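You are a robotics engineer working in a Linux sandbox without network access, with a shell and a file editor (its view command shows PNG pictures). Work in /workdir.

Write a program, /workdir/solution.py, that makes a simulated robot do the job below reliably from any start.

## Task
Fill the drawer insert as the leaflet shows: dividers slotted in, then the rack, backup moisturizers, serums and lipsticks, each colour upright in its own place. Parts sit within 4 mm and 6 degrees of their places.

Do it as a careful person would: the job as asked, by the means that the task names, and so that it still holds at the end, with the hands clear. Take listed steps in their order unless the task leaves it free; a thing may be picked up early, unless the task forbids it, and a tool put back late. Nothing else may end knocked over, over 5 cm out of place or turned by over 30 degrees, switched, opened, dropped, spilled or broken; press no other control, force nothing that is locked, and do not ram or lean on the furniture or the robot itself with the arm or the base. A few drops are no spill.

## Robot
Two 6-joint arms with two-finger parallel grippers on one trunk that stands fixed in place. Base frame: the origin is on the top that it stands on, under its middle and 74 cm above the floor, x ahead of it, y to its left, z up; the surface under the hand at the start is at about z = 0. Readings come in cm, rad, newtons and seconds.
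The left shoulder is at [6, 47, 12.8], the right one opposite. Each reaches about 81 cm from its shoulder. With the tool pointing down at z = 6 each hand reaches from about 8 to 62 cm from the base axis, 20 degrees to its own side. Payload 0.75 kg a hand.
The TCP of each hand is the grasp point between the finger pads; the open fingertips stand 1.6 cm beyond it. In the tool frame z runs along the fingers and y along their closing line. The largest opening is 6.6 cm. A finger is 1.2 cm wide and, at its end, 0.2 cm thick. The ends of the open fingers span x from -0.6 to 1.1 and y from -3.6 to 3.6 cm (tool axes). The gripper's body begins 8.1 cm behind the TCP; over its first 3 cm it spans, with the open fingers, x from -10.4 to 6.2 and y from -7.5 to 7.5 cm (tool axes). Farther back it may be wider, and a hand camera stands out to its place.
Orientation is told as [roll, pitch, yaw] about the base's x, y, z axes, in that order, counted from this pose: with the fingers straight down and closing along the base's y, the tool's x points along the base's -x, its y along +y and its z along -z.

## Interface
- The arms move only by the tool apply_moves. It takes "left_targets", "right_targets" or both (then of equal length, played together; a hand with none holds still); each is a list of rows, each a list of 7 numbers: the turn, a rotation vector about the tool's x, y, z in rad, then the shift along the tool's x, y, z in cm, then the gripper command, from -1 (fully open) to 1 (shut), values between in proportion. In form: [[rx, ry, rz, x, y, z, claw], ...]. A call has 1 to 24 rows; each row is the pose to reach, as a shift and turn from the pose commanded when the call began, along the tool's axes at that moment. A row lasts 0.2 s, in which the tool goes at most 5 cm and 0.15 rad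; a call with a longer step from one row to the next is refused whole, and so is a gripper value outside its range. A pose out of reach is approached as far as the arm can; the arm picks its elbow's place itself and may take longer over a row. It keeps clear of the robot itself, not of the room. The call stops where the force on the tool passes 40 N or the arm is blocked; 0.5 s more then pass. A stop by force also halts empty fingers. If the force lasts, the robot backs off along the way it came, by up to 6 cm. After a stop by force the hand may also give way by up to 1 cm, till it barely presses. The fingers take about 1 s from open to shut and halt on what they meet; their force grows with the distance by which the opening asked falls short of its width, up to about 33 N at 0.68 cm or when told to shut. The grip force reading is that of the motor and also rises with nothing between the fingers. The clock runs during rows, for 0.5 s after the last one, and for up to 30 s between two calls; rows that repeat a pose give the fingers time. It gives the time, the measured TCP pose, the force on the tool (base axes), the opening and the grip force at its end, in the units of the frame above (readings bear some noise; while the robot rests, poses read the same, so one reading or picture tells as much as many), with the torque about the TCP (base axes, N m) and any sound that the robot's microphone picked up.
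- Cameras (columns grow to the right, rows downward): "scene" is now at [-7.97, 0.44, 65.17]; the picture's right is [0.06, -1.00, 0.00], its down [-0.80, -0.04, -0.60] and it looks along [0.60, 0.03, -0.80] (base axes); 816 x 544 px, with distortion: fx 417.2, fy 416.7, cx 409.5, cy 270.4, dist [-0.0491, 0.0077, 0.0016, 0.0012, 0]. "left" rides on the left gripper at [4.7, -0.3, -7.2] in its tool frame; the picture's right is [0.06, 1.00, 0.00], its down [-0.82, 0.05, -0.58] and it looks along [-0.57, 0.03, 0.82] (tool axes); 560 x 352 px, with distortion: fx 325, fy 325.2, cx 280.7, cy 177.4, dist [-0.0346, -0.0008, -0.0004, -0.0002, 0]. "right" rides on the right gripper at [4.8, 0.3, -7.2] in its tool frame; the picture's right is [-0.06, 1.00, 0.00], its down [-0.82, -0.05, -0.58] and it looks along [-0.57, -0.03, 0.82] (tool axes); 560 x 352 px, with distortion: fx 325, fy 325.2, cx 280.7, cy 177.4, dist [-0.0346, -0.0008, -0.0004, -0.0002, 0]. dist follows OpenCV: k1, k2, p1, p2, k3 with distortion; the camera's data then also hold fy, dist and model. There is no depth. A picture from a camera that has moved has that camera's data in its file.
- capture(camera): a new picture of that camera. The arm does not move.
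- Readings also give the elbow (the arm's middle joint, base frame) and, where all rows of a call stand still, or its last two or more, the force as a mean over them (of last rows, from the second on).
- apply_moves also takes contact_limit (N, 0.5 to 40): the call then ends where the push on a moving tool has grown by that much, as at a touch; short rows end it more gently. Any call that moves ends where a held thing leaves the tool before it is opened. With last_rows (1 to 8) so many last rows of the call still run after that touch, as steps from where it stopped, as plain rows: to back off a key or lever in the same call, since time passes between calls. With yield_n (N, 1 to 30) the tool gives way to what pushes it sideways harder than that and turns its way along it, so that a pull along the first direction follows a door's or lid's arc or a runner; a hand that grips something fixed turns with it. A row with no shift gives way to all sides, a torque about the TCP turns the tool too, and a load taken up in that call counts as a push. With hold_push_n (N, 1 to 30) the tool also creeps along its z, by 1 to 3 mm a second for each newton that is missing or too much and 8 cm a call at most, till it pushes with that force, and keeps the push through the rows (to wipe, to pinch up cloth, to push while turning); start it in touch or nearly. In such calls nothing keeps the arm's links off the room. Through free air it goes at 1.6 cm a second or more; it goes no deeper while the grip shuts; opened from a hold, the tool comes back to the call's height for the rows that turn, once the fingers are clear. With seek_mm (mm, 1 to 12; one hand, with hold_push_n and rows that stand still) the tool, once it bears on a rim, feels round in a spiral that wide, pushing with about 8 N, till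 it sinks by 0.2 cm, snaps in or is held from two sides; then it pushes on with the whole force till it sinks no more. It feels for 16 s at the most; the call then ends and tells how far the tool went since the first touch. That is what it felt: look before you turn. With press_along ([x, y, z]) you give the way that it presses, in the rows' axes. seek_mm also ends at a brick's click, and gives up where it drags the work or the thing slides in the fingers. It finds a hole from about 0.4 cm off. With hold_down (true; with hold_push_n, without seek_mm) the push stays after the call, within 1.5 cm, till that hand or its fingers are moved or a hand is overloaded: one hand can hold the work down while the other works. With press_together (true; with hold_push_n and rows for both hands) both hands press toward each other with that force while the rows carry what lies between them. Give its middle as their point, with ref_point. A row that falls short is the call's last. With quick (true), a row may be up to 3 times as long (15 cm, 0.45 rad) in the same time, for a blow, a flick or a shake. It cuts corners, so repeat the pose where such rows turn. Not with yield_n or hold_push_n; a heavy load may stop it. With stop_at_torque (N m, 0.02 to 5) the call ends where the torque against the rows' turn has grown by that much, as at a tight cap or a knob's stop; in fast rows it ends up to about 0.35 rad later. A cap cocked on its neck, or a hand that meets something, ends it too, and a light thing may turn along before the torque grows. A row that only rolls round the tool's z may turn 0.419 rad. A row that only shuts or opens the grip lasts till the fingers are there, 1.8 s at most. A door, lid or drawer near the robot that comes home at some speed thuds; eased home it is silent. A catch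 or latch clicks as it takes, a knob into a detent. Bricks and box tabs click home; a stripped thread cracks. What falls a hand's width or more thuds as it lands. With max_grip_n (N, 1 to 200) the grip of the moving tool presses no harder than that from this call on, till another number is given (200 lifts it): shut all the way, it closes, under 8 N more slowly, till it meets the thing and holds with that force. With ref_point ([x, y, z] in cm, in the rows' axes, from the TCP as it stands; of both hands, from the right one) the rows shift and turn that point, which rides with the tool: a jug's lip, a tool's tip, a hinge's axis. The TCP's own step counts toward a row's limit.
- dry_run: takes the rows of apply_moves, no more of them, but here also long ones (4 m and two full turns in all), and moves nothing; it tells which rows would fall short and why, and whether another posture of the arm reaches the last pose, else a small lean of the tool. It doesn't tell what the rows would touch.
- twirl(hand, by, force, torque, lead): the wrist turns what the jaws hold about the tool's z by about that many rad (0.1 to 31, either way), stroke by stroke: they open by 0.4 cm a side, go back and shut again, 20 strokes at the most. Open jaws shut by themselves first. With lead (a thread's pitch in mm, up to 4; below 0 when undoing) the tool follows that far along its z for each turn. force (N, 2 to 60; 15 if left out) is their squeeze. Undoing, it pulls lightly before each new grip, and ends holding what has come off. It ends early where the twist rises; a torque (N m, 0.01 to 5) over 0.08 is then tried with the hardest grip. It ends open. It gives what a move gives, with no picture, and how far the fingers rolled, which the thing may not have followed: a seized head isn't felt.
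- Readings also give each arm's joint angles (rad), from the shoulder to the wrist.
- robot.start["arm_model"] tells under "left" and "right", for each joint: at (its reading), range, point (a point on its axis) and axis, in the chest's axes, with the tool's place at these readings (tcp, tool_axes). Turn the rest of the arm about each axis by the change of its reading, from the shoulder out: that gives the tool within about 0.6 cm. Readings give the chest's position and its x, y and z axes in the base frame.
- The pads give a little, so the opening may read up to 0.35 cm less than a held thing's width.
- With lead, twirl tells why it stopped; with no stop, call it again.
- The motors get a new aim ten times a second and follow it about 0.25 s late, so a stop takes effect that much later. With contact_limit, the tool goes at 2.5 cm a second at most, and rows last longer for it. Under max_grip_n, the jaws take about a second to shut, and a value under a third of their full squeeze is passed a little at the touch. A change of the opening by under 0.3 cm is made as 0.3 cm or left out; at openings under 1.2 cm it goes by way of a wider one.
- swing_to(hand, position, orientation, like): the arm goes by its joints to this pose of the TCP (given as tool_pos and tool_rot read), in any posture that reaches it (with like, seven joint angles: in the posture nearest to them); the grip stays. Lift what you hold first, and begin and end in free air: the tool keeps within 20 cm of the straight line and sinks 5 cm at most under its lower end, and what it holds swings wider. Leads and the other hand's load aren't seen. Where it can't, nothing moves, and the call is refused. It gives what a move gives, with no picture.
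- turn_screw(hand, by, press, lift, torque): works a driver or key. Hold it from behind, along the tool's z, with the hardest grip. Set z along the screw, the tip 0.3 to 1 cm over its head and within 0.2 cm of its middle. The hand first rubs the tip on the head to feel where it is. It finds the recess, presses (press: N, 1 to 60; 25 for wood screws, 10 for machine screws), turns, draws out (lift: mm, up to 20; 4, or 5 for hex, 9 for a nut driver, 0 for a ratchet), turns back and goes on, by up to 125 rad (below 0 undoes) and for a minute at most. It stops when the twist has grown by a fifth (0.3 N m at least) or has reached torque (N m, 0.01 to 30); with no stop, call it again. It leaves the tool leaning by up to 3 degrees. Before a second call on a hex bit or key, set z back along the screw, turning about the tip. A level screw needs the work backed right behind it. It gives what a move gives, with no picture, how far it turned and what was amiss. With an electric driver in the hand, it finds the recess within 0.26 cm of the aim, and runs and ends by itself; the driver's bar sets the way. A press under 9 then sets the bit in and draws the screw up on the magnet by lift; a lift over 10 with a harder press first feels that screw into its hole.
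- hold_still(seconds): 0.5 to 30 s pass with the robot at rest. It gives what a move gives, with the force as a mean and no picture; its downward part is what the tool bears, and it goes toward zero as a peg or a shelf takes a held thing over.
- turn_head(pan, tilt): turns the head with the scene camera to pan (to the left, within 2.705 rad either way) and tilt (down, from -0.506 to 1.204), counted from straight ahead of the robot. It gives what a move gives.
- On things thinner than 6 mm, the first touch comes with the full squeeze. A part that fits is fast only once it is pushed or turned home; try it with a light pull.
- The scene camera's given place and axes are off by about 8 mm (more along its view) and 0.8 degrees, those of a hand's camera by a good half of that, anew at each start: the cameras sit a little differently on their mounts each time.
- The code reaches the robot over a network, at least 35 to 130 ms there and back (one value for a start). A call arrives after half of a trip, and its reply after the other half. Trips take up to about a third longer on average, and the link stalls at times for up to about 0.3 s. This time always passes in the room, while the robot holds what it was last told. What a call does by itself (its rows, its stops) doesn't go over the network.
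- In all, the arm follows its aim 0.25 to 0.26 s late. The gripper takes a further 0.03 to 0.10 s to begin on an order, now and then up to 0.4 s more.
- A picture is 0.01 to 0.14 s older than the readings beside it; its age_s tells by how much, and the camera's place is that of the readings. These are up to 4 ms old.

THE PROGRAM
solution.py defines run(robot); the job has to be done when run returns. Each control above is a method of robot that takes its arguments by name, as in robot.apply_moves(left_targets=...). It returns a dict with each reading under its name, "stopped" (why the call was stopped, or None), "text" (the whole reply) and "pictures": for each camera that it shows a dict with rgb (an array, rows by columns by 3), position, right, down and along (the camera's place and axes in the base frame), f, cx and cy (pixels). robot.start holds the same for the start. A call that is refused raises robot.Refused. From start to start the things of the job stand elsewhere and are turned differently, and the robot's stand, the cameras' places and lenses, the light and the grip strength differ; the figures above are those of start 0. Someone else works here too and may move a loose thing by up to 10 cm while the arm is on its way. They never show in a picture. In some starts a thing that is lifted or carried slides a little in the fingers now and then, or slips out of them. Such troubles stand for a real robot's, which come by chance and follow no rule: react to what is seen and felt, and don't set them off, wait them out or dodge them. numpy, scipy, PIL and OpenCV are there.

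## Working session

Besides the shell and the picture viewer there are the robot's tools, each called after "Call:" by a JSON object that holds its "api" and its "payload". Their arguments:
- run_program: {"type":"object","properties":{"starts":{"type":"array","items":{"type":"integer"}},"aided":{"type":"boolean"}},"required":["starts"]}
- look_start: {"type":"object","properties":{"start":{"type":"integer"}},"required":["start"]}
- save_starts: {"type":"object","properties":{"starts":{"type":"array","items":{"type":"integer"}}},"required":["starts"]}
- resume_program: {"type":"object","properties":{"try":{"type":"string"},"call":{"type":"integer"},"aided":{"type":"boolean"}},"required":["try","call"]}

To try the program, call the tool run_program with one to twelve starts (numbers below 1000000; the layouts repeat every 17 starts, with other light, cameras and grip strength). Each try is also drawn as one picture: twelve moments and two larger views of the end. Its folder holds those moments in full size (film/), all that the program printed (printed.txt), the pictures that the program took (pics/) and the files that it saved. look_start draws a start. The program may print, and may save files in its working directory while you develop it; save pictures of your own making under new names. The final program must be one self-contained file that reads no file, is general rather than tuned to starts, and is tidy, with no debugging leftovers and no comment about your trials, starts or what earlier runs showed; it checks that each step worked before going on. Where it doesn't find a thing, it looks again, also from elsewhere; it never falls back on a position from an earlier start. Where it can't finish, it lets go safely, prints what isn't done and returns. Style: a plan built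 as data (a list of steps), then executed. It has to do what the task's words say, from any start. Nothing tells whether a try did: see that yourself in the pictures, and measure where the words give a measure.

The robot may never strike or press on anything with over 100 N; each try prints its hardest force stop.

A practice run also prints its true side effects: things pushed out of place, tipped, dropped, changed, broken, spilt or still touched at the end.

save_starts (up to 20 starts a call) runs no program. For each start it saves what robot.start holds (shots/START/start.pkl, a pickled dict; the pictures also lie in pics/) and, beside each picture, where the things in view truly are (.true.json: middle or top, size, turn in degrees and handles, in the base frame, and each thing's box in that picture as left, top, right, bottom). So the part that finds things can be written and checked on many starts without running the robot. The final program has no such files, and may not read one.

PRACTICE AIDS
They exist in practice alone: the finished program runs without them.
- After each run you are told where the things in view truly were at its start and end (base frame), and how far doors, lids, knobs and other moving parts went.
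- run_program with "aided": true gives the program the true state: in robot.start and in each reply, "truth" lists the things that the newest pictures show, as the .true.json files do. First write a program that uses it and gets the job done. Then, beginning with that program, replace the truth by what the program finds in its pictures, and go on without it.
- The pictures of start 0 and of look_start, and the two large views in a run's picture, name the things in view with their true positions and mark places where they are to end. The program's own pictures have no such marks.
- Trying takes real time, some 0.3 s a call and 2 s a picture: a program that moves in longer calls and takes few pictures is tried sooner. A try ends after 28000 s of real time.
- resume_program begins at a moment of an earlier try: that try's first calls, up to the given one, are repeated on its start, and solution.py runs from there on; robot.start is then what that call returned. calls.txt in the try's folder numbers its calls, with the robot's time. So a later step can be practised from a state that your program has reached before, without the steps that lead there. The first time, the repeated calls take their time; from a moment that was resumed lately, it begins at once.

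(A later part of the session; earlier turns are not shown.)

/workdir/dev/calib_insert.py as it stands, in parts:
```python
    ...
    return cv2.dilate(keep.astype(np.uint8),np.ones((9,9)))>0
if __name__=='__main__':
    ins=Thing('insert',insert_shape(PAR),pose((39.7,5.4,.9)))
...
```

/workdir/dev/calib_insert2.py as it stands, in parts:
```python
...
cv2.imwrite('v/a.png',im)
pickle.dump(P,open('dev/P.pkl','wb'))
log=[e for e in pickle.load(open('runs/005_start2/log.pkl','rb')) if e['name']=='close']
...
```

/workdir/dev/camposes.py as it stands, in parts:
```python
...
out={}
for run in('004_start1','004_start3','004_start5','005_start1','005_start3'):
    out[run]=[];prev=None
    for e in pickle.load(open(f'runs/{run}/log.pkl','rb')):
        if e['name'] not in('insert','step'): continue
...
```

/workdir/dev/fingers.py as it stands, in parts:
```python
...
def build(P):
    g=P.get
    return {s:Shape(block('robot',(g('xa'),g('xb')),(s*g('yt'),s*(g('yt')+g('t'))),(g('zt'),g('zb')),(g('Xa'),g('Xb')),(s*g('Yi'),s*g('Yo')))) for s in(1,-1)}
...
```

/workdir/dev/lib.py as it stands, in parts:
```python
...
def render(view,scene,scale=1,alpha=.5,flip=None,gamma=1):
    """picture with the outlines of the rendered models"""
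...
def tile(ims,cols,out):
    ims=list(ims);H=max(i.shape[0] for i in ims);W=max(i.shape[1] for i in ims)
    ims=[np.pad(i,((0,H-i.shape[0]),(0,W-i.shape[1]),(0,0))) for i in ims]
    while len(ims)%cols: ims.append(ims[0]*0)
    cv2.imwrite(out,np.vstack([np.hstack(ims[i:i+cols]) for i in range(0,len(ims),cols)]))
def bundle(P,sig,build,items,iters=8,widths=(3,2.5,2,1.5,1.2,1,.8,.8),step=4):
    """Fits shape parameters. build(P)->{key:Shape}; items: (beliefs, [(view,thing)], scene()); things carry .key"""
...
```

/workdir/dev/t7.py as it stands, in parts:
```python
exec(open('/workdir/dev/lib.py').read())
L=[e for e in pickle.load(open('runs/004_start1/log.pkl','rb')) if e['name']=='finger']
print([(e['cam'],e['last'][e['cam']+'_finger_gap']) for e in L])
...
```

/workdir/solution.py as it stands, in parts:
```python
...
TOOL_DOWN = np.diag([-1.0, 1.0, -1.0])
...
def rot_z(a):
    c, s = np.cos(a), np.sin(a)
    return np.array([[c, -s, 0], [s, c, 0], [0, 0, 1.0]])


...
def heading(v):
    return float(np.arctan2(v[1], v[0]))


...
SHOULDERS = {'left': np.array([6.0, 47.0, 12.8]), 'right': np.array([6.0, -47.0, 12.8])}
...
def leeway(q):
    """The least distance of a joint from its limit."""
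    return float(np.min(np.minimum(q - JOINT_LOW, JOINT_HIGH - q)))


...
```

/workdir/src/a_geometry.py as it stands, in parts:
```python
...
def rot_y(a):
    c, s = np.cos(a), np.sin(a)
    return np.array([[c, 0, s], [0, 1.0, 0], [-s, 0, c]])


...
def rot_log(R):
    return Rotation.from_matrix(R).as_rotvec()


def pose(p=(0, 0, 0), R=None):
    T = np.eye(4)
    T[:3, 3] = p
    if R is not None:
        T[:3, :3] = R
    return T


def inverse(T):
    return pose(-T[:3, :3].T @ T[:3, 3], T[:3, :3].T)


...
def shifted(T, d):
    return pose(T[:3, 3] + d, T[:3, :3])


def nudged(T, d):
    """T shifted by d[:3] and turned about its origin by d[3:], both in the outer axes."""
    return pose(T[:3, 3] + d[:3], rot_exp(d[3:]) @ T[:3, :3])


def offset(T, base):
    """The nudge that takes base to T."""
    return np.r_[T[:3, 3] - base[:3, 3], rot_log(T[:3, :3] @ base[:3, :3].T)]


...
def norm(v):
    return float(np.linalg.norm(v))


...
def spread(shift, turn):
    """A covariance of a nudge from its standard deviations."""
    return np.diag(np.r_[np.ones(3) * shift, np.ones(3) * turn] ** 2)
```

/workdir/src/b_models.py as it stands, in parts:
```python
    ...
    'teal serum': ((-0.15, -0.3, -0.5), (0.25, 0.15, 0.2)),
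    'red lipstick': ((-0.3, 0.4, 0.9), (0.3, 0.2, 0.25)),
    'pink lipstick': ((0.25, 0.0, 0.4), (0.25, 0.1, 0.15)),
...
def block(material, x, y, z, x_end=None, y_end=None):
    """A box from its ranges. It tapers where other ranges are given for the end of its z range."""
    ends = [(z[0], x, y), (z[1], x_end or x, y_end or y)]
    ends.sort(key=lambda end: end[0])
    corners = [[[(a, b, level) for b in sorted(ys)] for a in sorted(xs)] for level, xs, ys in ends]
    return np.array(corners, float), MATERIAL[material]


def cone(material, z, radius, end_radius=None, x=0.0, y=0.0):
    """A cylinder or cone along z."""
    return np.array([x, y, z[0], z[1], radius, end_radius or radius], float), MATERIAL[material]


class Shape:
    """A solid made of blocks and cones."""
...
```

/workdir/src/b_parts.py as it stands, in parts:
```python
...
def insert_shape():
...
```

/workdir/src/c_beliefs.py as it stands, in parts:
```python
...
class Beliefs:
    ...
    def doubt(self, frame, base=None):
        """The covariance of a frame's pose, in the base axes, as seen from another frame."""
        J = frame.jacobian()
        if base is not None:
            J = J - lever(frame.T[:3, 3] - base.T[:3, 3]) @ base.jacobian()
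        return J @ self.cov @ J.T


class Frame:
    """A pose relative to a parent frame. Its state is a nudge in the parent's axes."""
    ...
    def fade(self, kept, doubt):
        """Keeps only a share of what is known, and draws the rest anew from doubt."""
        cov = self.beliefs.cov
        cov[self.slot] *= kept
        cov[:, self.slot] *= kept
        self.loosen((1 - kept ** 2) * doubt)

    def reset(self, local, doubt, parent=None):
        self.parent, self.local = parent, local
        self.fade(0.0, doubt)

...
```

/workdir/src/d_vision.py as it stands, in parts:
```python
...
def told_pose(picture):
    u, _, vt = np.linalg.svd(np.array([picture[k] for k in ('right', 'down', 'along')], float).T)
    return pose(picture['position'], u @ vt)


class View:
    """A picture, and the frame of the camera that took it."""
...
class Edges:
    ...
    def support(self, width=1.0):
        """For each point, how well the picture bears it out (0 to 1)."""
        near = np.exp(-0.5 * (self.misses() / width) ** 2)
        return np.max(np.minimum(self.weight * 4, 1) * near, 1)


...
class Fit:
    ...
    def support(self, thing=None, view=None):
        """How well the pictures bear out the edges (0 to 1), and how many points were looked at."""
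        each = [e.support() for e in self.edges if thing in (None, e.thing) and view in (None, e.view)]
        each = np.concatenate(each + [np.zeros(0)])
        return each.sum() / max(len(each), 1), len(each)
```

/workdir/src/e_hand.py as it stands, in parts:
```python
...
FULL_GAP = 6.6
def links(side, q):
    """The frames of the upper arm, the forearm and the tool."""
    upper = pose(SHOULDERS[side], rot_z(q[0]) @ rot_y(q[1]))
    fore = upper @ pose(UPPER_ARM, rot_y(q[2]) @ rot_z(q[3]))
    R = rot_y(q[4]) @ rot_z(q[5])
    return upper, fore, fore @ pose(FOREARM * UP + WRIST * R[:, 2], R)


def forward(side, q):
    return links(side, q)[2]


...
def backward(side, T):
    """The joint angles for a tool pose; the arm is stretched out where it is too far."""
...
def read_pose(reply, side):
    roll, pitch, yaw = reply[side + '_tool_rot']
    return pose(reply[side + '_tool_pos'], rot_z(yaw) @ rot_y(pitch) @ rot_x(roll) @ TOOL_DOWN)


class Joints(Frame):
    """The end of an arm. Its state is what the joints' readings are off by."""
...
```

```bash
cd /workdir; export OMP_NUM_THREADS=1
cat >> src/e_hand.py <<'E'
# A finger in its own frame, whose origin is the inner middle of its tip; and the rest of the hand.
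TIP = pose((0.54, 0.0, 1.55), rot_y(0.037))
FINGERS = {s: Shape(block('robot', (-0.51, 0.51), (0.0, s * 0.06), (0.0, -6.4), (-2.6, 1.965), (s * 0.652, s * 3.19)))
           for s in (1, -1)}
KNUCKLES = {s: Shape(block('robot', (-2.7, 2.2), (s * 0.6, s * 3.0), (-6.0, -7.0), (-3.2, 2.7), (s * 0.7, s * 3.0)),
                     block('robot', (-3.2, 2.7), (s * 0.7, s * 3.0), (-7.0, -8.4)),
                     block('robot', (-2.5, 2.0), (s * 0.7, s * 3.0), (-8.4, -10.0))) for s in (1, -1)}
PALM = Shape(block('robot', (-3.0, 3.0), (-7.5, 7.5), (-8.1, -11.2)),
             block('robot', (-3.2, 3.2), (-3.2, 3.2), (-11.2, -23.0)),
             block('robot', (4.0, 6.2), (-1.0, 1.0), (-7.4, -9.4)),
             block('robot', (-11.8, -6.2), (-2.6, 2.6), (-9.0, -14.5)))
LIMBS = (Shape(cone('robot', (-3.0, 32.0), 3.6)), Shape(cone('robot', (-3.0, 33.0), 3.4)))


def finger_pose(sign, gap):
    return shifted(TIP, (0, sign * gap / 2, 0))


def arm_parts(side, q, tool, gap):
    """The placed shapes of an arm."""
    parts = [Placed(PALM, tool)] + [Placed(*limb) for limb in zip(LIMBS, links(side, q))]
    return parts + [Placed(shapes[s], tool @ finger_pose(s, gap)) for shapes in (FINGERS, KNUCKLES) for s in (1, -1)]


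E
cat > src/f_arm.py <<'E'
# ----------------------------------------------------------------------------
# Moving an arm
# ----------------------------------------------------------------------------

JOINT_DOUBT = np.diag(np.array([0.025, 0.025, 0.025, 0.06, 0.04, 0.05]) ** 2)
FLEX_DOUBT = spread(0.12, 0.005)
FLEX_REACH = 1.0
MOUNT_DOUBT = spread((0.4, 0.35, 0.5), 0.007)
SHOT_DOUBT = spread(0.015, 0.0007)

# Friction: how far a joint's aim has to lead it, upward and downward.
LEAD_UP = np.array([0.004, 0.006, 0.007, 0.003, 0.004, 0.003])
LEAD_DOWN = np.array([-0.004, -0.017, -0.007, -0.003, -0.004, -0.003])
LEAD_REST = (LEAD_UP + LEAD_DOWN) / 2
STILL = 0.002
ROWS_PER_CALL, ROW_SHIFT, ROW_TURN = 24, 4.0, 0.12


class Trouble(Exception):
    """Something didn't go as planned; the step may be tried again."""


class Arm:
    def __init__(self, robot, beliefs, side):
        self.robot, self.side = robot, side
        self.joints = Joints(beliefs, side, JOINT_DOUBT)
        self.tool = Frame(beliefs, self.joints, doubt=FLEX_DOUBT)
        self.told_mount = inverse(read_pose(robot.start, side)) @ told_pose(robot.start['pictures'][side])
        self.camera = Frame(beliefs, self.tool, self.told_mount, MOUNT_DOUBT)
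        self.shot = Frame(beliefs, self.camera)
        self.fingers = {s: Frame(beliefs, self.tool, shape=shape) for s, shape in FINGERS.items()}
        self.read(robot.start)
        self.aim, self.claw, self.load = self.q + LEAD_REST, -1.0, None

    @property
    def q(self):
        return self.joints.q

    def _update(self, T):
        q = backward(self.side, T)
        kept = np.exp(-norm(q - self.q) / FLEX_REACH)
        self.tool.local = nudged(pose(), kept * offset(self.tool.local, pose()))
        self.tool.fade(kept, FLEX_DOUBT)
        self.joints.q = q

    def read(self, reply):
        self._update(read_pose(reply, self.side))
        self.gap, self.force = reply[self.side + '_finger_gap'], np.array(reply[self.side + '_ft_force'])
        for s, finger in self.fingers.items():
            finger.local = finger_pose(s, self.gap)

    def view(self, picture):
        self._update(told_pose(picture) @ inverse(self.told_mount))
        self.shot.reset(pose(), SHOT_DOUBT, self.camera)
        return View(picture, self.shot)

    def tool_at(self, q):
        """Where the tool truly is at these joint readings."""
        return forward(self.side, q + self.joints.local) @ self.tool.local

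    def solve(self, T):
        """The joint readings at which the tool truly is at T."""
        return backward(self.side, T @ inverse(self.tool.local)) - self.joints.local

    def parts(self, q=None, gap=None):
        q = self.q if q is None else q
        return arm_parts(self.side, q + self.joints.local, self.tool_at(q), self.gap if gap is None else gap)

    def _send(self, aims, **options):
        """Plays joint aims as rows, in as few calls as the limits allow. Returns why it stopped early."""
        aims = list(aims)
        while aims:
            start, rows = inverse(forward(self.side, self.aim)), []
            while aims and len(rows) < ROWS_PER_CALL and (not rows or norm(rows[-1][:3]) < 2.2):
                step = offset(forward(self.side, aims[0]), forward(self.side, self.aim))
                share = 1 / np.ceil(max(norm(step[:3]) / ROW_SHIFT, norm(step[3:]) / ROW_TURN, 1))
                self.aim = aims.pop(0) if share == 1 else self.aim + share * (aims[0] - self.aim)
                T = start @ forward(self.side, self.aim)
                rows.append(np.r_[rot_log(T[:3, :3]), T[:3, 3], self.claw].tolist())
            reply = self.robot.apply_moves(**{self.side + '_targets': rows}, **options)
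            self.read(reply)
            note('move', self.side, len(rows), self.aim, self.q, self.gap, self.force, reply['stopped'], reply['text'])  #DBG
            short = norm(offset(forward(self.side, self.aim), forward(self.side, self.q))[:3]) > 3.0
            if reply['stopped'] or short:
                self.aim = self.q + LEAD_REST
                return reply['stopped'] or 'the arm fell short'
        return None

    def follow(self, path, learn=0.0, **options):
        """Follows a path of joint readings, with the aims leading by the joints' friction.

        learn is the share of the final miss that is put down to a wrong idea of the aim."""
        aims, anchor, lead = [], self.q.copy(), LEAD_REST.copy()
        for q in path:
            change = q - anchor
            pull = np.clip(change / STILL, -1, 1)
            moving = np.abs(pull) == 1
            lead = np.where(moving | (np.abs(lead - LEAD_REST) < (LEAD_UP - LEAD_REST) * 0.999),
                            LEAD_REST + pull * (LEAD_UP - LEAD_REST), lead)
            anchor = np.where(moving, q, anchor)
            aims.append(q + lead)
        stopped = self._send(aims, **options)
        if stopped:
            raise Trouble(f'the {self.side} arm was stopped: {stopped}')
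        self.aim = self.aim + learn * (self.q - path[-1])

    def line(self, T, pace=2.5, start=None):
        """A straight, eased path of the tool, at about pace cm a row."""
        start = self.tool.T if start is None else start
        step = offset(T, start)
        count = int(np.ceil(max(norm(step[:3]), 25 * norm(step[3:])) / pace + 0.5))
        return [self.solve(nudged(start, step * t)) for t in eased(count)]

    def sweep(self, q, start=None):
        """An eased path by the joints."""
        start = self.q if start is None else start
        poses = [forward(self.side, start + t * (q - start)) for t in np.linspace(0, 1, 7)]
        steps = np.array([offset(b, a) for a, b in zip(poses, poses[1:])])
        length = np.sum(np.maximum(np.linalg.norm(steps[:, :3], axis=1) / ROW_SHIFT, np.linalg.norm(steps[:, 3:], axis=1) / ROW_TURN))
        return [start + t * (q - start) for t in eased(int(1.15 * length + 2.5))]

    def set_gap(self, gap, **options):
        self.claw = float(np.clip(1 - 2 * gap / FULL_GAP, -1, 1))
        self.aim = self.q + LEAD_REST if options.pop('relax', False) else self.aim
        self._send([self.aim] * 2, **options)


def eased(count):
    """Shares of a way, in steps that grow at first and shrink at last."""
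    speed = np.minimum(np.minimum(np.arange(count) + 1, count - np.arange(count)), 3)
    return np.cumsum(speed) / speed.sum()


E
cat > dev/t11.py <<'E'
exec(open('/workdir/dev/lib.py').read())
GROUND=Placed(Shape(block('table',(-12,68),(-58,62),(-3,0)),block('mat',(18.5,50.5),(-38,47),(0,.9))),pose())
class R: pass
for r in(1,3,5):
    R.start=pickle.load(open(f'shots/{r}/start.pkl','rb'));L=pickle.load(open(f'runs/004_start{r}/log.pkl','rb'))
    B=Beliefs();ins=Frame(B,None,pose((39.7,5.4,.9)),spread((.3,.3,.05),(.002,.002,.01)),insert_shape())
    for side in('left','right'):
        a=Arm(R,B,side);sc=lambda:[GROUND,Placed(ins.shape,ins.T)]+a.parts();t=time.time()
        for e in [e for e in L if e['cam']==side and e['name']=='finger'][:3]:
            a.read(e['last']);v=a.view(e['pic']);F=Fit(B,[(v,f) for f in a.fingers.values()],lambda:a.parts(),3)
            print(f'{F.support()[0]:.2f}',end=' ')
        print(r,side,'mount',offset(a.camera.local,a.told_mount),np.sqrt(np.diag(B.cov)[a.camera.slot]))
        out=[]
        for e in [e for e in L if e['cam']==side and e['name']=='insert']:
            a.read(e['last']);v=a.view(e['pic']);T0=a.tool.T;F=Fit(B,[(v,ins)],sc,4 if not out else 2)
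            d=offset(a.tool.T,T0);out.append((F.support()[0],norm(F.moved),norm(d[:3]),norm(d[3:])*57))
        print(np.array2string(np.array(out).T,precision=2,max_line_width=200))
        print(' offsets',a.joints.local,'mount',offset(a.camera.local,a.told_mount),'tcp err',offset(a.tool.T,forward(side,a.q)),round(time.time()-t,1))
E
python3 dev/t11.py
```

```text
0.94 0.87 0.84 1 left mount [-0.326  0.416  0.098  0.005 -0.001  0.002] [0.011 0.013 0.015 0.001 0.001 0.001]
[[0.75 0.74 0.76 0.62 0.82 0.76 0.77 0.87 0.88 0.59 0.78 0.8  0.72 0.77 0.7  0.74 0.63 0.74 0.85 0.76 0.76 0.74]
 [3.82 3.5  0.97 2.57 1.67 1.36 1.15 1.28 1.21 2.58 1.11 2.22 1.63 1.87 1.46 2.12 1.41 0.81 2.61 1.33 1.7  1.77]
 [1.28 0.63 0.07 0.27 0.22 0.12 0.06 0.18 0.1  0.34 0.14 0.25 0.19 0.23 0.12 0.25 0.14 0.09 0.29 0.14 0.2  0.2 ]
 [4.06 1.1  0.21 0.59 0.13 0.13 0.23 0.13 0.11 0.24 0.04 0.27 0.18 0.18 0.28 0.09 0.23 0.05 0.29 0.22 0.08 0.19]]
 offsets [ 0.004 -0.001  0.007 -0.021 -0.001 -0.054] mount [-0.32   0.396  0.102  0.005 -0.002  0.002] tcp err [-0.187 -0.17   0.015 -0.021  0.029  0.063] 2.3
0.87 0.86 0.86 1 right mount [-0.687 -0.27   0.797  0.     0.001 -0.003] [0.01  0.013 0.012 0.001 0.001 0.001]
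[[0.77 0.76 0.81 0.76 0.76 0.79 0.76 0.88 0.8  0.78 0.83 0.84 0.79 0.8  0.88 0.87 0.72 0.78 0.8  0.64 0.78 0.78]
 [2.89 1.09 0.74 0.97 0.65 2.17 1.23 1.85 2.13 0.97 1.36 1.84 1.32 0.94 0.96 1.06 1.8  0.79 1.29 0.63 0.74 1.44]
 [0.28 0.04 0.04 0.08 0.05 0.25 0.12 0.18 0.15 0.1  0.15 0.15 0.1  0.05 0.09 0.09 0.22 0.08 0.12 0.04 0.07 0.12]
 [2.47 0.39 0.18 0.16 0.16 0.38 0.25 0.35 0.37 0.12 0.17 0.38 0.19 0.25 0.04 0.1  0.16 0.14 0.05 0.07 0.07 0.05]]
 offsets [-0.004  0.005 -0.004  0.004  0.026  0.049] mount [-0.686 -0.274  0.796  0.001  0.001 -0.002] tcp err [-0.019 -0.514 -0.07  -0.02   0.01  -0.054] 2.2
0.90 0.89 0.81 3 left mount [ 0.396 -0.016 -0.157  0.006 -0.    -0.004] [0.01  0.013 0.014 0.001 0.001 0.001]
[[0.83 0.84 0.85 0.7  0.71 0.55 0.59 0.85 0.57 0.57 0.82 0.72 0.71 0.67 0.56 0.59 0.76 0.75 0.87 0.77 0.71 0.87]
 [3.17 1.46 0.85 1.94 0.43 2.08 1.65 1.71 1.22 1.91 1.9  1.98 1.44 1.88 0.98 1.41 2.44 1.23 2.17 1.44 1.02 1.73]
 [0.3  0.35 0.06 0.18 0.03 0.19 0.09 0.15 0.1  0.18 0.19 0.14 0.19 0.08 0.06 0.12 0.27 0.13 0.18 0.14 0.11 0.17]
 [5.24 0.61 0.13 0.42 0.08 0.47 0.37 0.35 0.28 0.37 0.27 0.1  0.08 0.46 0.15 0.19 0.2  0.13 0.46 0.25 0.11 0.3 ]]
 offsets [ 0.033 -0.    -0.002 -0.106  0.001 -0.019] mount [ 0.385 -0.028 -0.159  0.005 -0.001 -0.005] tcp err [-0.379  0.351 -0.518 -0.029  0.1    0.076] 1.8
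0.92 0.82 0.82 3 right mount [ 0.306 -0.133  0.146 -0.005  0.006 -0.   ] [0.01  0.012 0.015 0.001 0.001 0.001]
[[0.78 0.75 0.78 0.75 0.77 0.8  0.86 0.81 0.7  0.76 0.75 0.85 0.77 0.75 0.73 0.76 0.78 0.75 0.79 0.78 0.79 0.57]
 [1.2  1.23 1.02 0.85 0.71 1.6  1.17 0.74 0.54 0.84 0.49 1.65 0.88 0.71 1.78 0.86 0.69 1.16 1.97 0.8  1.68 1.01]
 [0.53 0.09 0.07 0.08 0.04 0.16 0.07 0.07 0.04 0.06 0.05 0.15 0.06 0.06 0.13 0.08 0.04 0.05 0.14 0.06 0.14 0.06]
 [2.6  0.23 0.12 0.17 0.16 0.34 0.21 0.13 0.13 0.14 0.06 0.32 0.22 0.11 0.35 0.13 0.13 0.2  0.36 0.18 0.26 0.2 ]]
 offsets [ 0.009 -0.002  0.003 -0.038  0.007  0.032] mount [ 0.298 -0.13   0.149 -0.005  0.006 -0.   ] tcp err [-0.166 -0.357 -0.246 -0.041 -0.012 -0.018] 2.0
0.92 0.89 0.84 5 left mount [-0.249  0.06   0.107  0.001 -0.006 -0.001] [0.01  0.012 0.012 0.001 0.001 0.001]
[[0.82 0.89 0.78 0.83 0.86 0.84 0.74 0.59 0.88 0.85 0.7  0.82 0.53 0.68 0.62 0.77 0.82 0.85 0.79 0.82 0.75 0.75]
 [2.8  1.21 0.89 0.7  0.73 1.03 1.55 1.05 0.87 0.58 0.87 0.52 1.83 0.6  1.19 0.65 0.56 0.66 0.99 0.81 0.84 0.57]
 [0.54 0.22 0.09 0.04 0.05 0.07 0.17 0.13 0.07 0.04 0.07 0.06 0.17 0.06 0.07 0.07 0.04 0.05 0.12 0.09 0.1  0.03]
 [4.76 0.19 0.13 0.11 0.08 0.17 0.18 0.07 0.2  0.07 0.2  0.08 0.31 0.08 0.18 0.02 0.12 0.13 0.14 0.08 0.12 0.11]]
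 offsets [-0.013  0.006 -0.005  0.053  0.023  0.038] mount [-0.259  0.061  0.11   0.    -0.006 -0.001] tcp err [ 0.08   0.652 -0.175  0.058 -0.018 -0.061] 2.1
0.89 0.88 0.80 5 right mount [ 0.239 -0.035 -0.987  0.002 -0.004 -0.007] [0.012 0.014 0.014 0.001 0.001 0.001]
[[0.7  0.8  0.78 0.8  0.82 0.76 0.72 0.82 0.76 0.88 0.72 0.81 0.79 0.73 0.77 0.82 0.88 0.68 0.73 0.84 0.86 0.71]
 [2.59 1.74 1.68 1.34 1.91 0.88 1.88 3.29 1.32 1.6  0.61 1.76 1.26 0.78 1.03 1.85 1.83 2.14 0.74 2.18 1.05 1.13]
 [0.88 0.24 0.22 0.14 0.21 0.07 0.21 0.38 0.13 0.14 0.06 0.19 0.13 0.09 0.09 0.19 0.15 0.24 0.05 0.23 0.11 0.1 ]
 [6.09 0.18 0.15 0.3  0.23 0.15 0.1  0.29 0.23 0.26 0.08 0.11 0.13 0.08 0.09 0.27 0.19 0.2  0.14 0.26 0.11 0.21]]
 offsets [ 0.017 -0.003 -0.001 -0.026 -0.001 -0.063] mount [ 0.231 -0.036 -0.984  0.002 -0.004 -0.006] tcp err [-0.277  0.264  0.117 -0.01  -0.026  0.079] 2.1
```

```bash
cd /workdir; df -h . | tail -1; head -c 600 runs/006_start1/calls.txt; ls runs/006_start1 runs/005_start1/pics | head -12
cat > dev/debug.py <<'E'
import pickle as _pickle, time as _time
_LOG=[None]
def note(*a):
    if _LOG[0] is None: _LOG[0]=open('notes.txt','w')
    with np.printoptions(precision=3,suppress=True,linewidth=200):
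        print(*[round(x,3) if isinstance(x,float) else x for x in a if not(isinstance(x:=x,str) and x.startswith('time:'))] if False else [round(x,3) if isinstance(x,float) else x for x in a if not(isinstance(x,str) and '_tool_pos' in x)],file=_LOG[0],flush=True)
class Recorder:
    def __init__(s,robot):
        s.r=robot;s.Refused=robot.Refused;s.start=robot.start;s.f=open('replies.pkl','wb');s.n=0;s.keep('start',{},robot.start)
    def keep(s,name,kw,reply):
        r=dict(reply);r['pictures']={c:{k:v for k,v in p.items() if k!='rgb'} for c,p in (reply.get('pictures') or {}).items()}
        _pickle.dump((name,kw,r),s.f);s.f.flush()
    def __getattr__(s,name):
        def call(**kw):
            s.n+=1
            try: reply=getattr(s.r,name)(**kw)
            except s.Refused as e:
                s.keep(name,kw,dict(refused=str(e)));raise
            s.keep(name,kw,reply);return reply
        return call
_run=run
def run(robot):
    _run(Recorder(robot))
E
python3 - <<'E'
s=open('/workdir/dev/debug.py').read()
a=s.index("        print(*[");b=s.index("class Recorder")
s=s[:a]+"        print(f'[{_REC[0].n}]',*[round(x,3) if isinstance(x,float) else x for x in a if not(isinstance(x,str) and '_tool_pos' in x)],file=_LOG[0],flush=True)\n"+s[b:]
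s=s.replace("_LOG=[None]","_LOG=[None];_REC=[None]").replace("    _run(Recorder(robot))","    _REC[0]=Recorder(robot)\n    _run(_REC[0])")
open('/workdir/dev/debug.py','w').write(s)
E
cat > dev/build.py <<'E'
"""build.py [final | experiment.py]"""
import glob,sys,ast
s=''.join(open(f).read().rstrip('\n')+'\n\n\n' for f in sorted(glob.glob('/workdir/src/*.py'))).rstrip('\n')+'\n'
if sys.argv[1:]==['final']: s=''.join(l for l in s.splitlines(True) if not l.rstrip().endswith('#DBG'))
else: s+=''.join('\n'+open(f).read() for f in sys.argv[1:])+'\n'+open('/workdir/dev/debug.py').read()
ast.parse(s);open('/workdir/solution.py','w').write(s);print(len(s.splitlines()),'lines')
E
cat >> dev/lib.py <<'E'
def note(*a): pass
def records(run):
    """[(call name, arguments, reply)] of a try, pictures loaded lazily by picture(run,n)"""
    out=[]
    with open(glob.glob(f'/workdir/runs/{run}*/replies.pkl')[0],'rb') as f:
        try:
            while 1: out.append(pickle.load(f))
        except (EOFError,pickle.UnpicklingError): return out
def with_pictures(run,n,reply):
    r=dict(reply);d=glob.glob(f'/workdir/runs/{run}*/')[0]
    r['pictures']={c:dict(p,rgb=cv2.imread(f'{d}pics/{n:03d}_{c}.png')[...,::-1].copy()) for c,p in reply.get('pictures',{}).items()}
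    return r
E
cat > dev/x_collect.py <<'E'
def run(robot):
    B=Beliefs();arms={s:Arm(robot,B,s) for s in SHOULDERS}
    truth=robot.start['truth']
    def go(a,T): a.follow(a.sweep(a.solve(T)),.7)
    def snap(c,tag): robot.capture(camera=c);note('PIC',c,tag)
    def radial(a,p,lean,turn=0): return pose(p,rot_z(heading(np.array(p)-SHOULDERS[a.side])+turn)@rot_y(-lean)@TOOL_DOWN)
    def aim_at(a,p,dist,tilt,turn):
        R=rot_z(heading(np.array(p)-SHOULDERS[a.side])+turn)@rot_y(.61-tilt)@TOOL_DOWN
        cam=pose((0,0,0),R)@a.told_mount
        return pose(np.array(p)-dist*cam[:3,2]-cam[:3,3],R)
    for a in arms.values(): go(a,radial(a,(22,SHOULDERS[a.side][1]*.85,30),0))
    snap('scene','rest')
    for a in arms.values():
        sg=np.sign(SHOULDERS[a.side][1])
        go(a,radial(a,(24,sg*22,22),0))
        for g in(6.6,4.3,2.3): a.set_gap(g);snap(a.side,'finger')
        a.set_gap(6.6)
        for tilt,turn in((.6,0),(.6,sg*.8),(.9,-sg*.3)): go(a,aim_at(a,(39,5,2),30,tilt,turn));snap(a.side,'insert')
        for k,t in enumerate(truth):
            c=np.array(t['centre'])
            if t['name']=='drawer insert' or (c[1]>0)!=(sg>0) or k in(2,3,5): continue
            for tilt,turn in((.35,.5),(.7,-.9),(1.0,0)):
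                for dist in range(14,40):
                    T=aim_at(a,c,dist,tilt,turn)
                    if T[2,3]>13.5: break
                if leeway(a.solve(T))>0 and 10<T[0,3]<46 and abs(T[1,3])<52 and a.solve(T)[2]<2.4:
                    go(a,T);snap(a.side,k)
        if sg<0:
            for p in((30,-20,4),(22,-25,4)): go(a,aim_at(a,p,28,.9,0));snap(a.side,'lips')
        go(a,radial(a,(22,SHOULDERS[a.side][1]*.85,30),0))
E
python3 dev/build.py dev/x_collect.py
```

```text
/dev/vda        252G  1.8G   80G   3% /
1 5.0 s apply_moves
2 5.8 s apply_moves
3 6.7 s apply_moves
4 7.5 s apply_moves
5 8.3 s apply_moves
6 9.2 s apply_moves
7 10.0 s apply_moves
8 10.8 s apply_moves
9 11.7 s apply_moves
10 12.6 s apply_moves
11 13.4 s apply_moves
12 14.3 s apply_moves
13 15.1 s apply_moves
14 15.9 s apply_moves
15 16.8 s apply_moves
16 17.7 s apply_moves
17 18.5 s apply_moves
18 19.6 s apply_moves
19 20.4 s apply_moves
20 21.2 s apply_moves
21 22.2 s apply_moves
22 23.1 s apply_moves
23 23.9 s apply_moves
24 24.8 s apply_moves
25 25.6 s apply_moves
26 26.6 s apply_moves
27 27.4 s apply_moves
28 28.3 s apply_movesruns/005_start1/pics:
000_left.json
000_left.png
000_right.json
000_right.png
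000_scene.json
000_scene.png
003_scene.json
003_scene.png
016_left.json
016_left.png
018_left.json
945 lines
```

Call:
{"api": "run_program", "payload": {"starts": [0,4], "aided": true}}

```text
start 0: the program ran to its end; ended at 115 s after 76 calls; force stops 0; side effects: none; picture: runs/007_start0/film.png
truly, at the start (base frame, cm): drawer insert middle [39.7, 5.4, 2.8], turned -90.0 degrees; long divider middle [25.2, 5.4, 2.3], turned -90.0 degrees; long divider middle [21.8, 5.4, 2.3], turned -90.0 degrees; short divider middle [43.6, -14.1, 2.3], turned 0.0 degrees; short divider middle [43.6, -17.6, 2.3], turned 0.0 degrees; short divider middle [43.6, -21.1, 2.3], turned 0.0 degrees; backup moisturizer middle [35.3, 29.7, 3.3], turned -59.0 degrees; backup moisturizer middle [35.9, 39.2, 3.3], turned -147.0 degrees; backup moisturizer middle [42.0, 47.9, 3.3], turned -84.0 degrees; backup moisturizer middle [24.0, 45.5, 3.3], turned 75.0 degrees; face serum middle [11.9, 31.0, 1.8], turned 88.0 degrees; face serum middle [29.5, 25.4, 5.4], turned -83.0 degrees; face serum middle [34.6, 48.8, 5.4], turned -82.0 degrees; face serum middle [21.3, 38.8, 5.4], turned -89.0 degrees; lipstick rack middle [34.4, -38.0, 3.0], turned 30.0 degrees; lipstick middle [12.9, -0.7, 3.7], turned 45.0 degrees
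truly, at the end (base frame, cm): drawer insert middle [39.7, 5.4, 2.8], turned -90.0 degrees; long divider middle [25.2, 5.4, 2.3], turned -90.0 degrees; long divider middle [21.8, 5.4, 2.3], turned -90.0 degrees; short divider middle [43.6, -14.1, 2.3], turned 0.0 degrees; short divider middle [43.6, -17.6, 2.3], turned 0.0 degrees; short divider middle [43.6, -21.1, 2.3], turned 0.0 degrees; backup moisturizer middle [35.3, 29.7, 3.3], turned -59.0 degrees; backup moisturizer middle [35.9, 39.2, 3.3], turned -147.0 degrees; backup moisturizer middle [42.0, 47.9, 3.3], turned -84.0 degrees; backup moisturizer middle [24.0, 45.5, 3.3], turned 75.0 degrees; face serum middle [11.9, 31.0, 1.8], turned 88.0 degrees; face serum middle [29.5, 25.4, 5.4], turned -83.0 degrees; face serum middle [34.6, 48.8, 5.4], turned -82.0 degrees; face serum middle [21.3, 38.8, 5.4], turned -89.0 degrees; lipstick rack middle [34.4, -38.0, 3.0], turned 30.0 degrees; lipstick middle [12.9, -0.7, 3.7], turned 45.0 degrees

start 4: the program ran to its end; ended at 135 s after 86 calls; force stops 0; side effects: none; picture: runs/007_start4/film.png
truly, at the start (base frame, cm): drawer insert middle [39.7, 0.4, 2.8], turned -90.0 degrees; long divider middle [25.2, 0.4, 2.3], turned -90.0 degrees; long divider middle [21.8, 0.4, 2.3], turned -90.0 degrees; short divider middle [43.6, -19.1, 2.3], turned 0.0 degrees; short divider middle [43.6, -22.6, 2.3], turned 0.0 degrees; short divider middle [43.6, -26.1, 2.3], turned 0.0 degrees; backup moisturizer middle [37.9, 22.6, 3.3], turned -117.0 degrees; backup moisturizer middle [28.6, 43.3, 3.3], turned -29.0 degrees; backup moisturizer middle [42.2, 43.6, 3.3], turned -145.0 degrees; backup moisturizer middle [47.1, 22.4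, 3.3], turned -63.0 degrees; face serum middle [24.2, 36.2, 5.4], turned -77.0 degrees; face serum middle [29.3, 20.3, 5.4], turned 96.0 degrees; face serum middle [36.4, 31.9, 5.4], turned -48.0 degrees; face serum middle [23.2, 22.2, 5.4], turned 101.0 degrees; lipstick rack middle [36.9, -39.4, 3.0], turned 0.0 degrees; lipstick middle [16.8, -14.5, 3.7], turned -81.0 degrees
truly, at the end (base frame, cm): drawer insert middle [39.7, 0.4, 2.8], turned -90.0 degrees; long divider middle [25.2, 0.4, 2.3], turned -90.0 degrees; long divider middle [21.8, 0.4, 2.3], turned -90.0 degrees; short divider middle [43.6, -19.1, 2.3], turned 0.0 degrees; short divider middle [43.6, -22.6, 2.3], turned 0.0 degrees; short divider middle [43.6, -26.1, 2.3], turned 0.0 degrees; backup moisturizer middle [37.9, 22.6, 3.3], turned -117.0 degrees; backup moisturizer middle [28.6, 43.3, 3.3], turned -29.0 degrees; backup moisturizer middle [42.2, 43.6, 3.3], turned -145.0 degrees; backup moisturizer middle [47.1, 22.4, 3.3], turned -63.0 degrees; face serum middle [24.2, 36.2, 5.4], turned -77.0 degrees; face serum middle [29.3, 20.3, 5.4], turned 96.0 degrees; face serum middle [36.4, 31.9, 5.4], turned -48.0 degrees; face serum middle [23.2, 22.2, 5.4], turned 101.0 degrees; lipstick rack middle [36.9, -39.4, 3.0], turned 0.0 degrees; lipstick middle [16.8, -14.5, 3.7], turned -81.0 degrees
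```

```bash
cd /workdir; export OMP_NUM_THREADS=1
grep PIC runs/007_start0/notes.txt | tr '\n' ' '; ls runs/007_start0/pics | grep png | tr '\n' ' '; rm -f v/a.png; python3 - <<'E'
exec(open('/workdir/dev/lib.py').read())
ims=[]
for run in('007_start0',):
  for l in open(f'runs/{run}/notes.txt'):
    w=l.split()
    if w[1]=='PIC' and w[3] in('6','7','10','11','13','15'):
        im=cv2.imread(f'runs/{run}/pics/{int(w[0][1:-1]):03d}_{w[2]}.png')[::-1,::-1];ims.append(cv2.resize(im[86:266,190:370],None,fx=1.8,fy=1.8,interpolation=cv2.INTER_CUBIC))
tile(ims,5,'v/a.png')
E
```

```text
[3] PIC scene rest [6] PIC left finger [8] PIC left finger [10] PIC left finger [13] PIC left insert [15] PIC left insert [17] PIC left insert [19] PIC left 1 [21] PIC left 1 [23] PIC left 1 [25] PIC left 6 [27] PIC left 6 [29] PIC left 7 [31] PIC left 7 [33] PIC left 8 [35] PIC left 9 [37] PIC left 11 [39] PIC left 11 [41] PIC left 12 [43] PIC left 13 [47] PIC right finger [49] PIC right finger [51] PIC right finger [54] PIC right insert [56] PIC right insert [58] PIC right insert [60] PIC right 4 [62] PIC right 4 [64] PIC right 4 [66] PIC right 14 [68] PIC right 14 [71] PIC right 15 [73] PIC right lips [75] PIC right lips 000_left.png 000_right.png 000_scene.png 004_scene.png 007_left.png 009_left.png 012_left.png 015_left.png 018_left.png 020_left.png 023_left.png 025_left.png 028_left.png 030_left.png 033_left.png 035_left.png 038_left.png 040_left.png 043_left.png 045_left.png 048_left.png 051_left.png 053_left.png 058_right.png 060_right.png 062_right.png 066_right.png 068_right.png 071_right.png 073_right.png 076_right.png 078_right.png 081_right.png 083_right.png 087_right.png 089_right.png 092_right.png [ WARN:0@0.256] global loadsave.cpp:275 findDecoder imread_('runs/007_start0/pics/027_left.png'):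 can't open/read file: check file path/integrity
Traceback (most recent call last):
  File "<stdin>", line 7, in <module>
TypeError: 'NoneType' object is not subscriptable
```

View /workdir/v/a.png

```text
The path /workdir/v/a.png does not exist. Please provide a valid path.
```

```bash
cd /workdir; export OMP_NUM_THREADS=1; python3 - <<'E'
s=open('dev/lib.py').read()
s=s[:s.index('def records')]+'''class Try:
    """the recorded calls of a try; reply(n) has its pictures loaded"""
    def __init__(s,run):
        s.dir=glob.glob(f'/workdir/runs/{run}/')[0];s.calls=[]
        with open(s.dir+'replies.pkl','rb') as f:
            try:
                while 1: s.calls.append(pickle.load(f))
            except (EOFError,pickle.UnpicklingError): pass
        files=sorted(glob.glob(s.dir+'pics/*.png'),key=lambda f:int(os.path.basename(f).split('_')[0]));s.files={}
        for c in('left','right','scene'):
            mine=[f for f in files if f.endswith(c+'.png')];want=[n for n,k in enumerate(s.calls) if c in k[2].get('pictures',{})]
            s.files.update({(n,c):f for n,f in zip(want,mine)})
    def reply(s,n):
        r=dict(s.calls[n][2])
        r['pictures']={c:dict(p,rgb=cv2.imread(s.files[n,c])[...,::-1].copy()) for c,p in r.get('pictures',{}).items()}
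        return r
    def pics(s):
        return [(int(w[0][1:-1]),w[2],w[3]) for w in map(str.split,open(s.dir+'notes.txt')) if w[1]=='PIC']
'''
open('dev/lib.py','w').write(s)
E
rm -f v/a.png; python3 - <<'E'
exec(open('/workdir/dev/lib.py').read())
ims=[]
for run,tags in(('007_start0',('6','7','9','11','12','13','15')),('007_start4',('10','15'))):
  t=Try(run)
  for n,c,tag in t.pics():
    if tag in tags:
        im=t.reply(n)['pictures'][c]['rgb'][::-1,::-1,::-1];ims.append(cv2.resize(im[76:276,190:370],None,fx=1.8,fy=1.8,interpolation=cv2.INTER_CUBIC))
tile(ims,5,'v/a.png')
E
```

```text
(no output)
```

View /workdir/v/a.png

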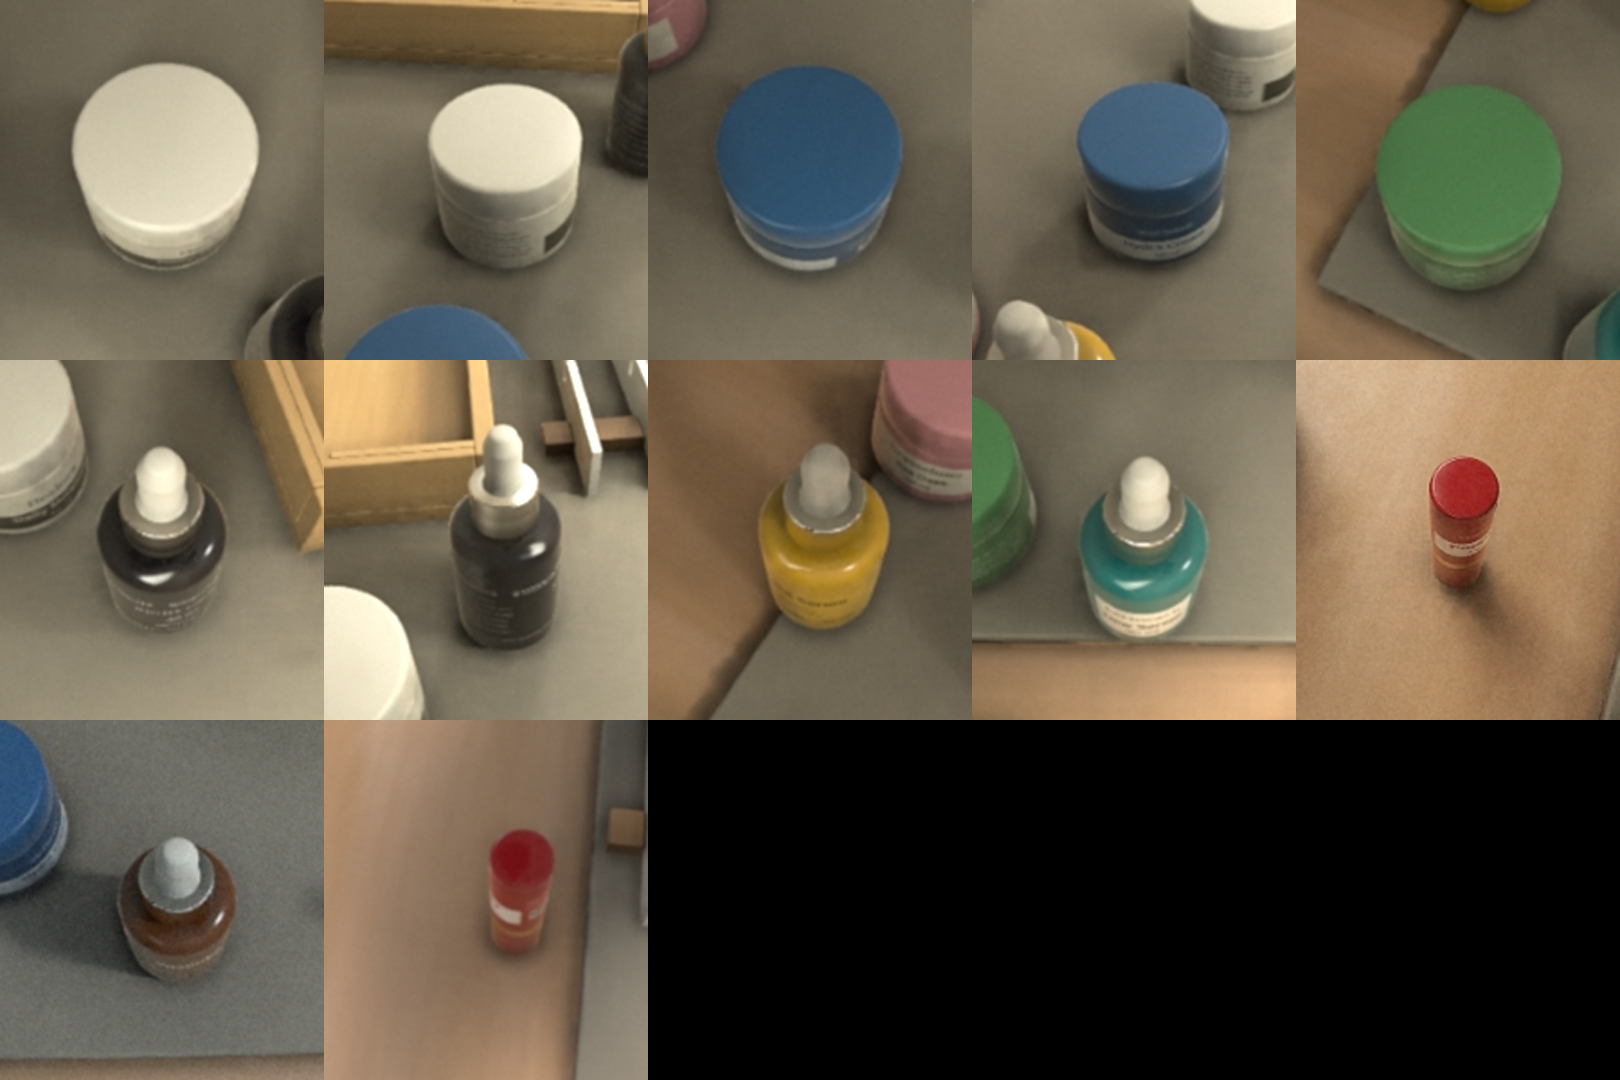

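```bash
cd /workdir; export OMP_NUM_THREADS=1; cat > dev/shapes.py <<'E'
exec(open('/workdir/dev/lib.py').read())
P=dict(jr=2.7,jb=2.62,jl=3.3,jh=4.8,jv=.12, sr=1.85,s1=4.7,s2=5.3,r2=1.6,s3=5.7,cr=1.1,s4=7.,br=.62,s5=8.6,s6=9.,r6=.3,sv=.2, lr=.95,lb=.92,b0=2.3,b1=2.7,lh=7.4,
 L=14.35,t=.2,h=2.8,nw=.23,nd=1.4,np=7.1,S=7.05,n0=-6.,n1=0.,sd=1.4, RL=13.85,RW=2.35,RH=4.2,hp=5.4,hr=1.3, mx0=18.5,mx1=50.5,my0=-38.,my1=47.,
 hy=9.,hw=.6,hx0=20.3,hx1=26.7,hz=.8,kx=4.3,ky0=-22.6,ky1=-12.6)
JARS=['white','blue','pink','green'];SER=['brown','black','yellow','teal']
def build(P):
    g=P.get;S={}
    for c in JARS:
        m=c+' jar';S[m]=Shape(cone(m,(0.15,g('jl')),g('jb')),cone(m,(g('jl'),g('jh')-g('jv')),g('jr')),cone(m,(g('jh')-g('jv'),g('jh')),g('jr'),g('jr')-g('jv')))
    for c in SER:
        m=c+' serum';S[m]=Shape(cone(m,(g('sv'),g('s1')),g('sr')),cone(m,(g('s1'),g('s2')),g('sr'),g('r2')),cone(m,(g('s2'),g('s3')),g('r2'),g('cr')),cone('steel',(g('s3'),g('s4')),g('cr')),cone('rubber',(g('s4'),g('s5')),g('br')),cone('rubber',(g('s5'),g('s6')),g('br'),g('r6')))
    m='red lipstick';S[m]=Shape(cone(m,(0,g('b0')),g('lb')),cone('gold',(g('b0'),g('b1')),g('lr')),cone(m,(g('b1'),g('lh')),g('lr')))
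    t=(-g('t'),g('t'));w=g('nw');e=[-g('L'),-g('np')-w,-g('np')+w,-w,w,g('np')-w,g('np')+w,g('L')]
    S['long']=Shape(block('divider',(e[0],e[-1]),t,(0,g('nd'))),*[block('divider',e[k:k+2],t,(g('nd'),g('h'))) for k in(0,2,4,6)])
    e=[-g('S'),g('n0')-w,g('n0')+w,g('n1')-w,g('n1')+w,g('S')]
    S['short']=Shape(block('divider',(e[0],e[-1]),t,(g('sd'),g('h'))),*[block('divider',e[k:k+2],t,(0,g('sd'))) for k in(0,2,4)])
    S['rack']=Shape(block('rack',(-g('RL'),g('RL')),(-g('RW'),g('RW')),(0,g('RH'))),*[cone('hole',(g('RH')-.05,g('RH')+PAINT),g('hr'),x=k*g('hp')) for k in range(-2,3)])
    S['mat']=Shape(block('mat',(g('mx0'),g('mx1')),(g('my0'),g('my1')),(0,.9)),*[block('holder',(g('hx0'),g('hx1')),(5.4+s*g('hy')-g('hw'),5.4+s*g('hy')+g('hw')),(.9,.9+g('hz'))) for s in(1,-1)],
       *[block('holder',(43.6+s*g('kx')-g('hw'),43.6+s*g('kx')+g('hw')),(g('ky0'),g('ky1')),(.9,.9+g('hz'))) for s in(1,-1)])
    S['insert']=INS
    return S
INS=insert_shape();TABLE=Placed(Shape(block('table',(-12,68),(-58,62),(-3,0))),pose())
KEYS=['insert','long','long','short','short','short']+[c+' jar' for c in JARS]+[c+' serum' for c in SER]+['rack','red lipstick']
def truth_poses(truth):
    out=[]
    for k,t in zip(KEYS,truth):
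        yaw=np.radians(t['yaw']+(90 if k=='insert' else 0));c=np.array(t['centre'])
        out.append(None if t['tilt']>1 else pose((c[0],c[1],t['foot_top_z'][0]),rot_z(yaw)))
    return out
class R: pass
def views(run,start):
    """(picture, camera pose, robot parts) of a try, from the running calibration"""
    truth=json.load(open(f'shots/{start}/pics/000_scene.true.json'));truth=truth if isinstance(truth,list) else truth['things'];Ts=truth_poses(truth)
    R.start=pickle.load(open(f'shots/{start}/start.pkl','rb'));B=Beliefs();S=build(P)
    th=[Frame(B,None,T,spread((.04,.04,.02),(.001,.001,.004)),S[k]) for k,T in zip(KEYS,Ts) if T is not None];arms={s:Arm(R,B,s) for s in SHOULDERS}
    if os.path.exists(f'runs/{run}/replies.pkl'):
        t=Try(run);seq=[(c,tag,t.reply(n)['pictures'][c],t.calls[n-1][2]) for n,c,tag in t.pics() if c!='scene']
    else: seq=[(e['cam'],e['name'],e['pic'],e['last']) for e in pickle.load(open(f'runs/{run}/log.pkl','rb')) if e['cam']!='scene']
    out=[]
    for c,tag,pic,last in seq:
        a=arms[c];a.read(last);v=a.view(pic);sc=lambda:[TABLE,Placed(S['mat'],pose((0,Ts[1][1,3]-5.4,0)))]+[Placed(f.shape,f.T) for f in th]+a.parts()
        if tag=='finger':
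            if a.gap>1: Fit(B,[(v,f) for f in a.fingers.values()],a.parts,3)
            continue
        F=Fit(B,[(v,f) for f in (th[:1] if tag=='insert' else th[:6])],sc,3)
        out.append((pic,v.T,a.parts(),Ts,tag,B.doubt(a.shot)))
    return out
if __name__=='__main__':
    if os.path.exists('dev/P.pkl') and len(sys.argv)>1: P.update(pickle.load(open('dev/P.pkl','rb')))
    V=views('007_start0',0)+views('007_start4',4)+views('004_start1',1)[::3]+views('004_start5',5)[::3];S=build(P);items=[]
    for pic,T,parts,Ts,tag,cov in V:
        B=Beliefs();v=View(pic,Frame(B,None,T,cov+spread(.03,.001)));th=[]
        for k,Tk in list(zip(KEYS,Ts))+[('mat',pose((0,Ts[1][1,3]-5.4,0)))]:
            if Tk is not None: f=Frame(B,None,Tk,spread((.04,.04,.02),(.001,.001,.004)),S[k]);f.key=k;th.append(f)
        items.append((B,[(v,f) for f in th],lambda v,th=th,parts=parts:[TABLE]+[Placed(f.shape,f.T) for f in th]+parts))
    sig=dict(mx0=1,mx1=1,my0=1,my1=1,hy=.5,kx=.5)
    P=bundle(P,sig,build,items,8,(5,4,3,2,1.5,1.2,1,1) if len(sys.argv)<2 else (2,1.5,1.2,1,1,1,1,1));pickle.dump(P,open('dev/P.pkl','wb'))
    pick=[k for k,x in enumerate(V) if x[4] in('1','7','11','4','14','15')][1:18:2]
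    tile([render(items[k][1][0][0],items[k][2](0),1,.8) for k in pick],3,'v/a.png')
E
rm -f v/a.png dev/P.pkl; time python3 dev/shapes.py
```

```text
support 0.659 {'jr': 2.672, 'jb': 2.647, 'jl': 3.023, 'jh': 4.725, 'jv': 0.001, 'sr': 1.789, 's1': 5.098, 's2': 5.117, 'r2': 1.792, 's3': 5.77, 'cr': 1.024, 's4': 6.987, 'br': 0.57, 's5': 8.377, 's6': 8.926, 'r6': 0.345, 'sv': -0.218, 'lr': 0.917, 'lb': 0.893, 'b0': 2.674, 'b1': 3.235, 'lh': 7.391, 'L': 14.335, 't': 0.212, 'h': 2.783, 'nw': 0.261, 'nd': 1.213, 'np': 7.102, 'S': 7.046, 'n0': -5.883, 'n1': 0.113, 'sd': 0.864, 'RL': 13.756, 'RW': 2.314, 'RH': 4.05, 'hp': 5.173, 'hr': 1.039, 'mx0': 19.568, 'mx1': 51.797, 'my0': -38.318, 'my1': 47.111, 'hy': 9.277, 'hw': 0.767, 'hx0': 20.27, 'hx1': 26.741, 'hz': 1.091, 'kx': 4.447, 'ky0': -22.948, 'ky1': -12.705}
real	2m10.787s
user	2m7.861s
sys	0m2.220s
```

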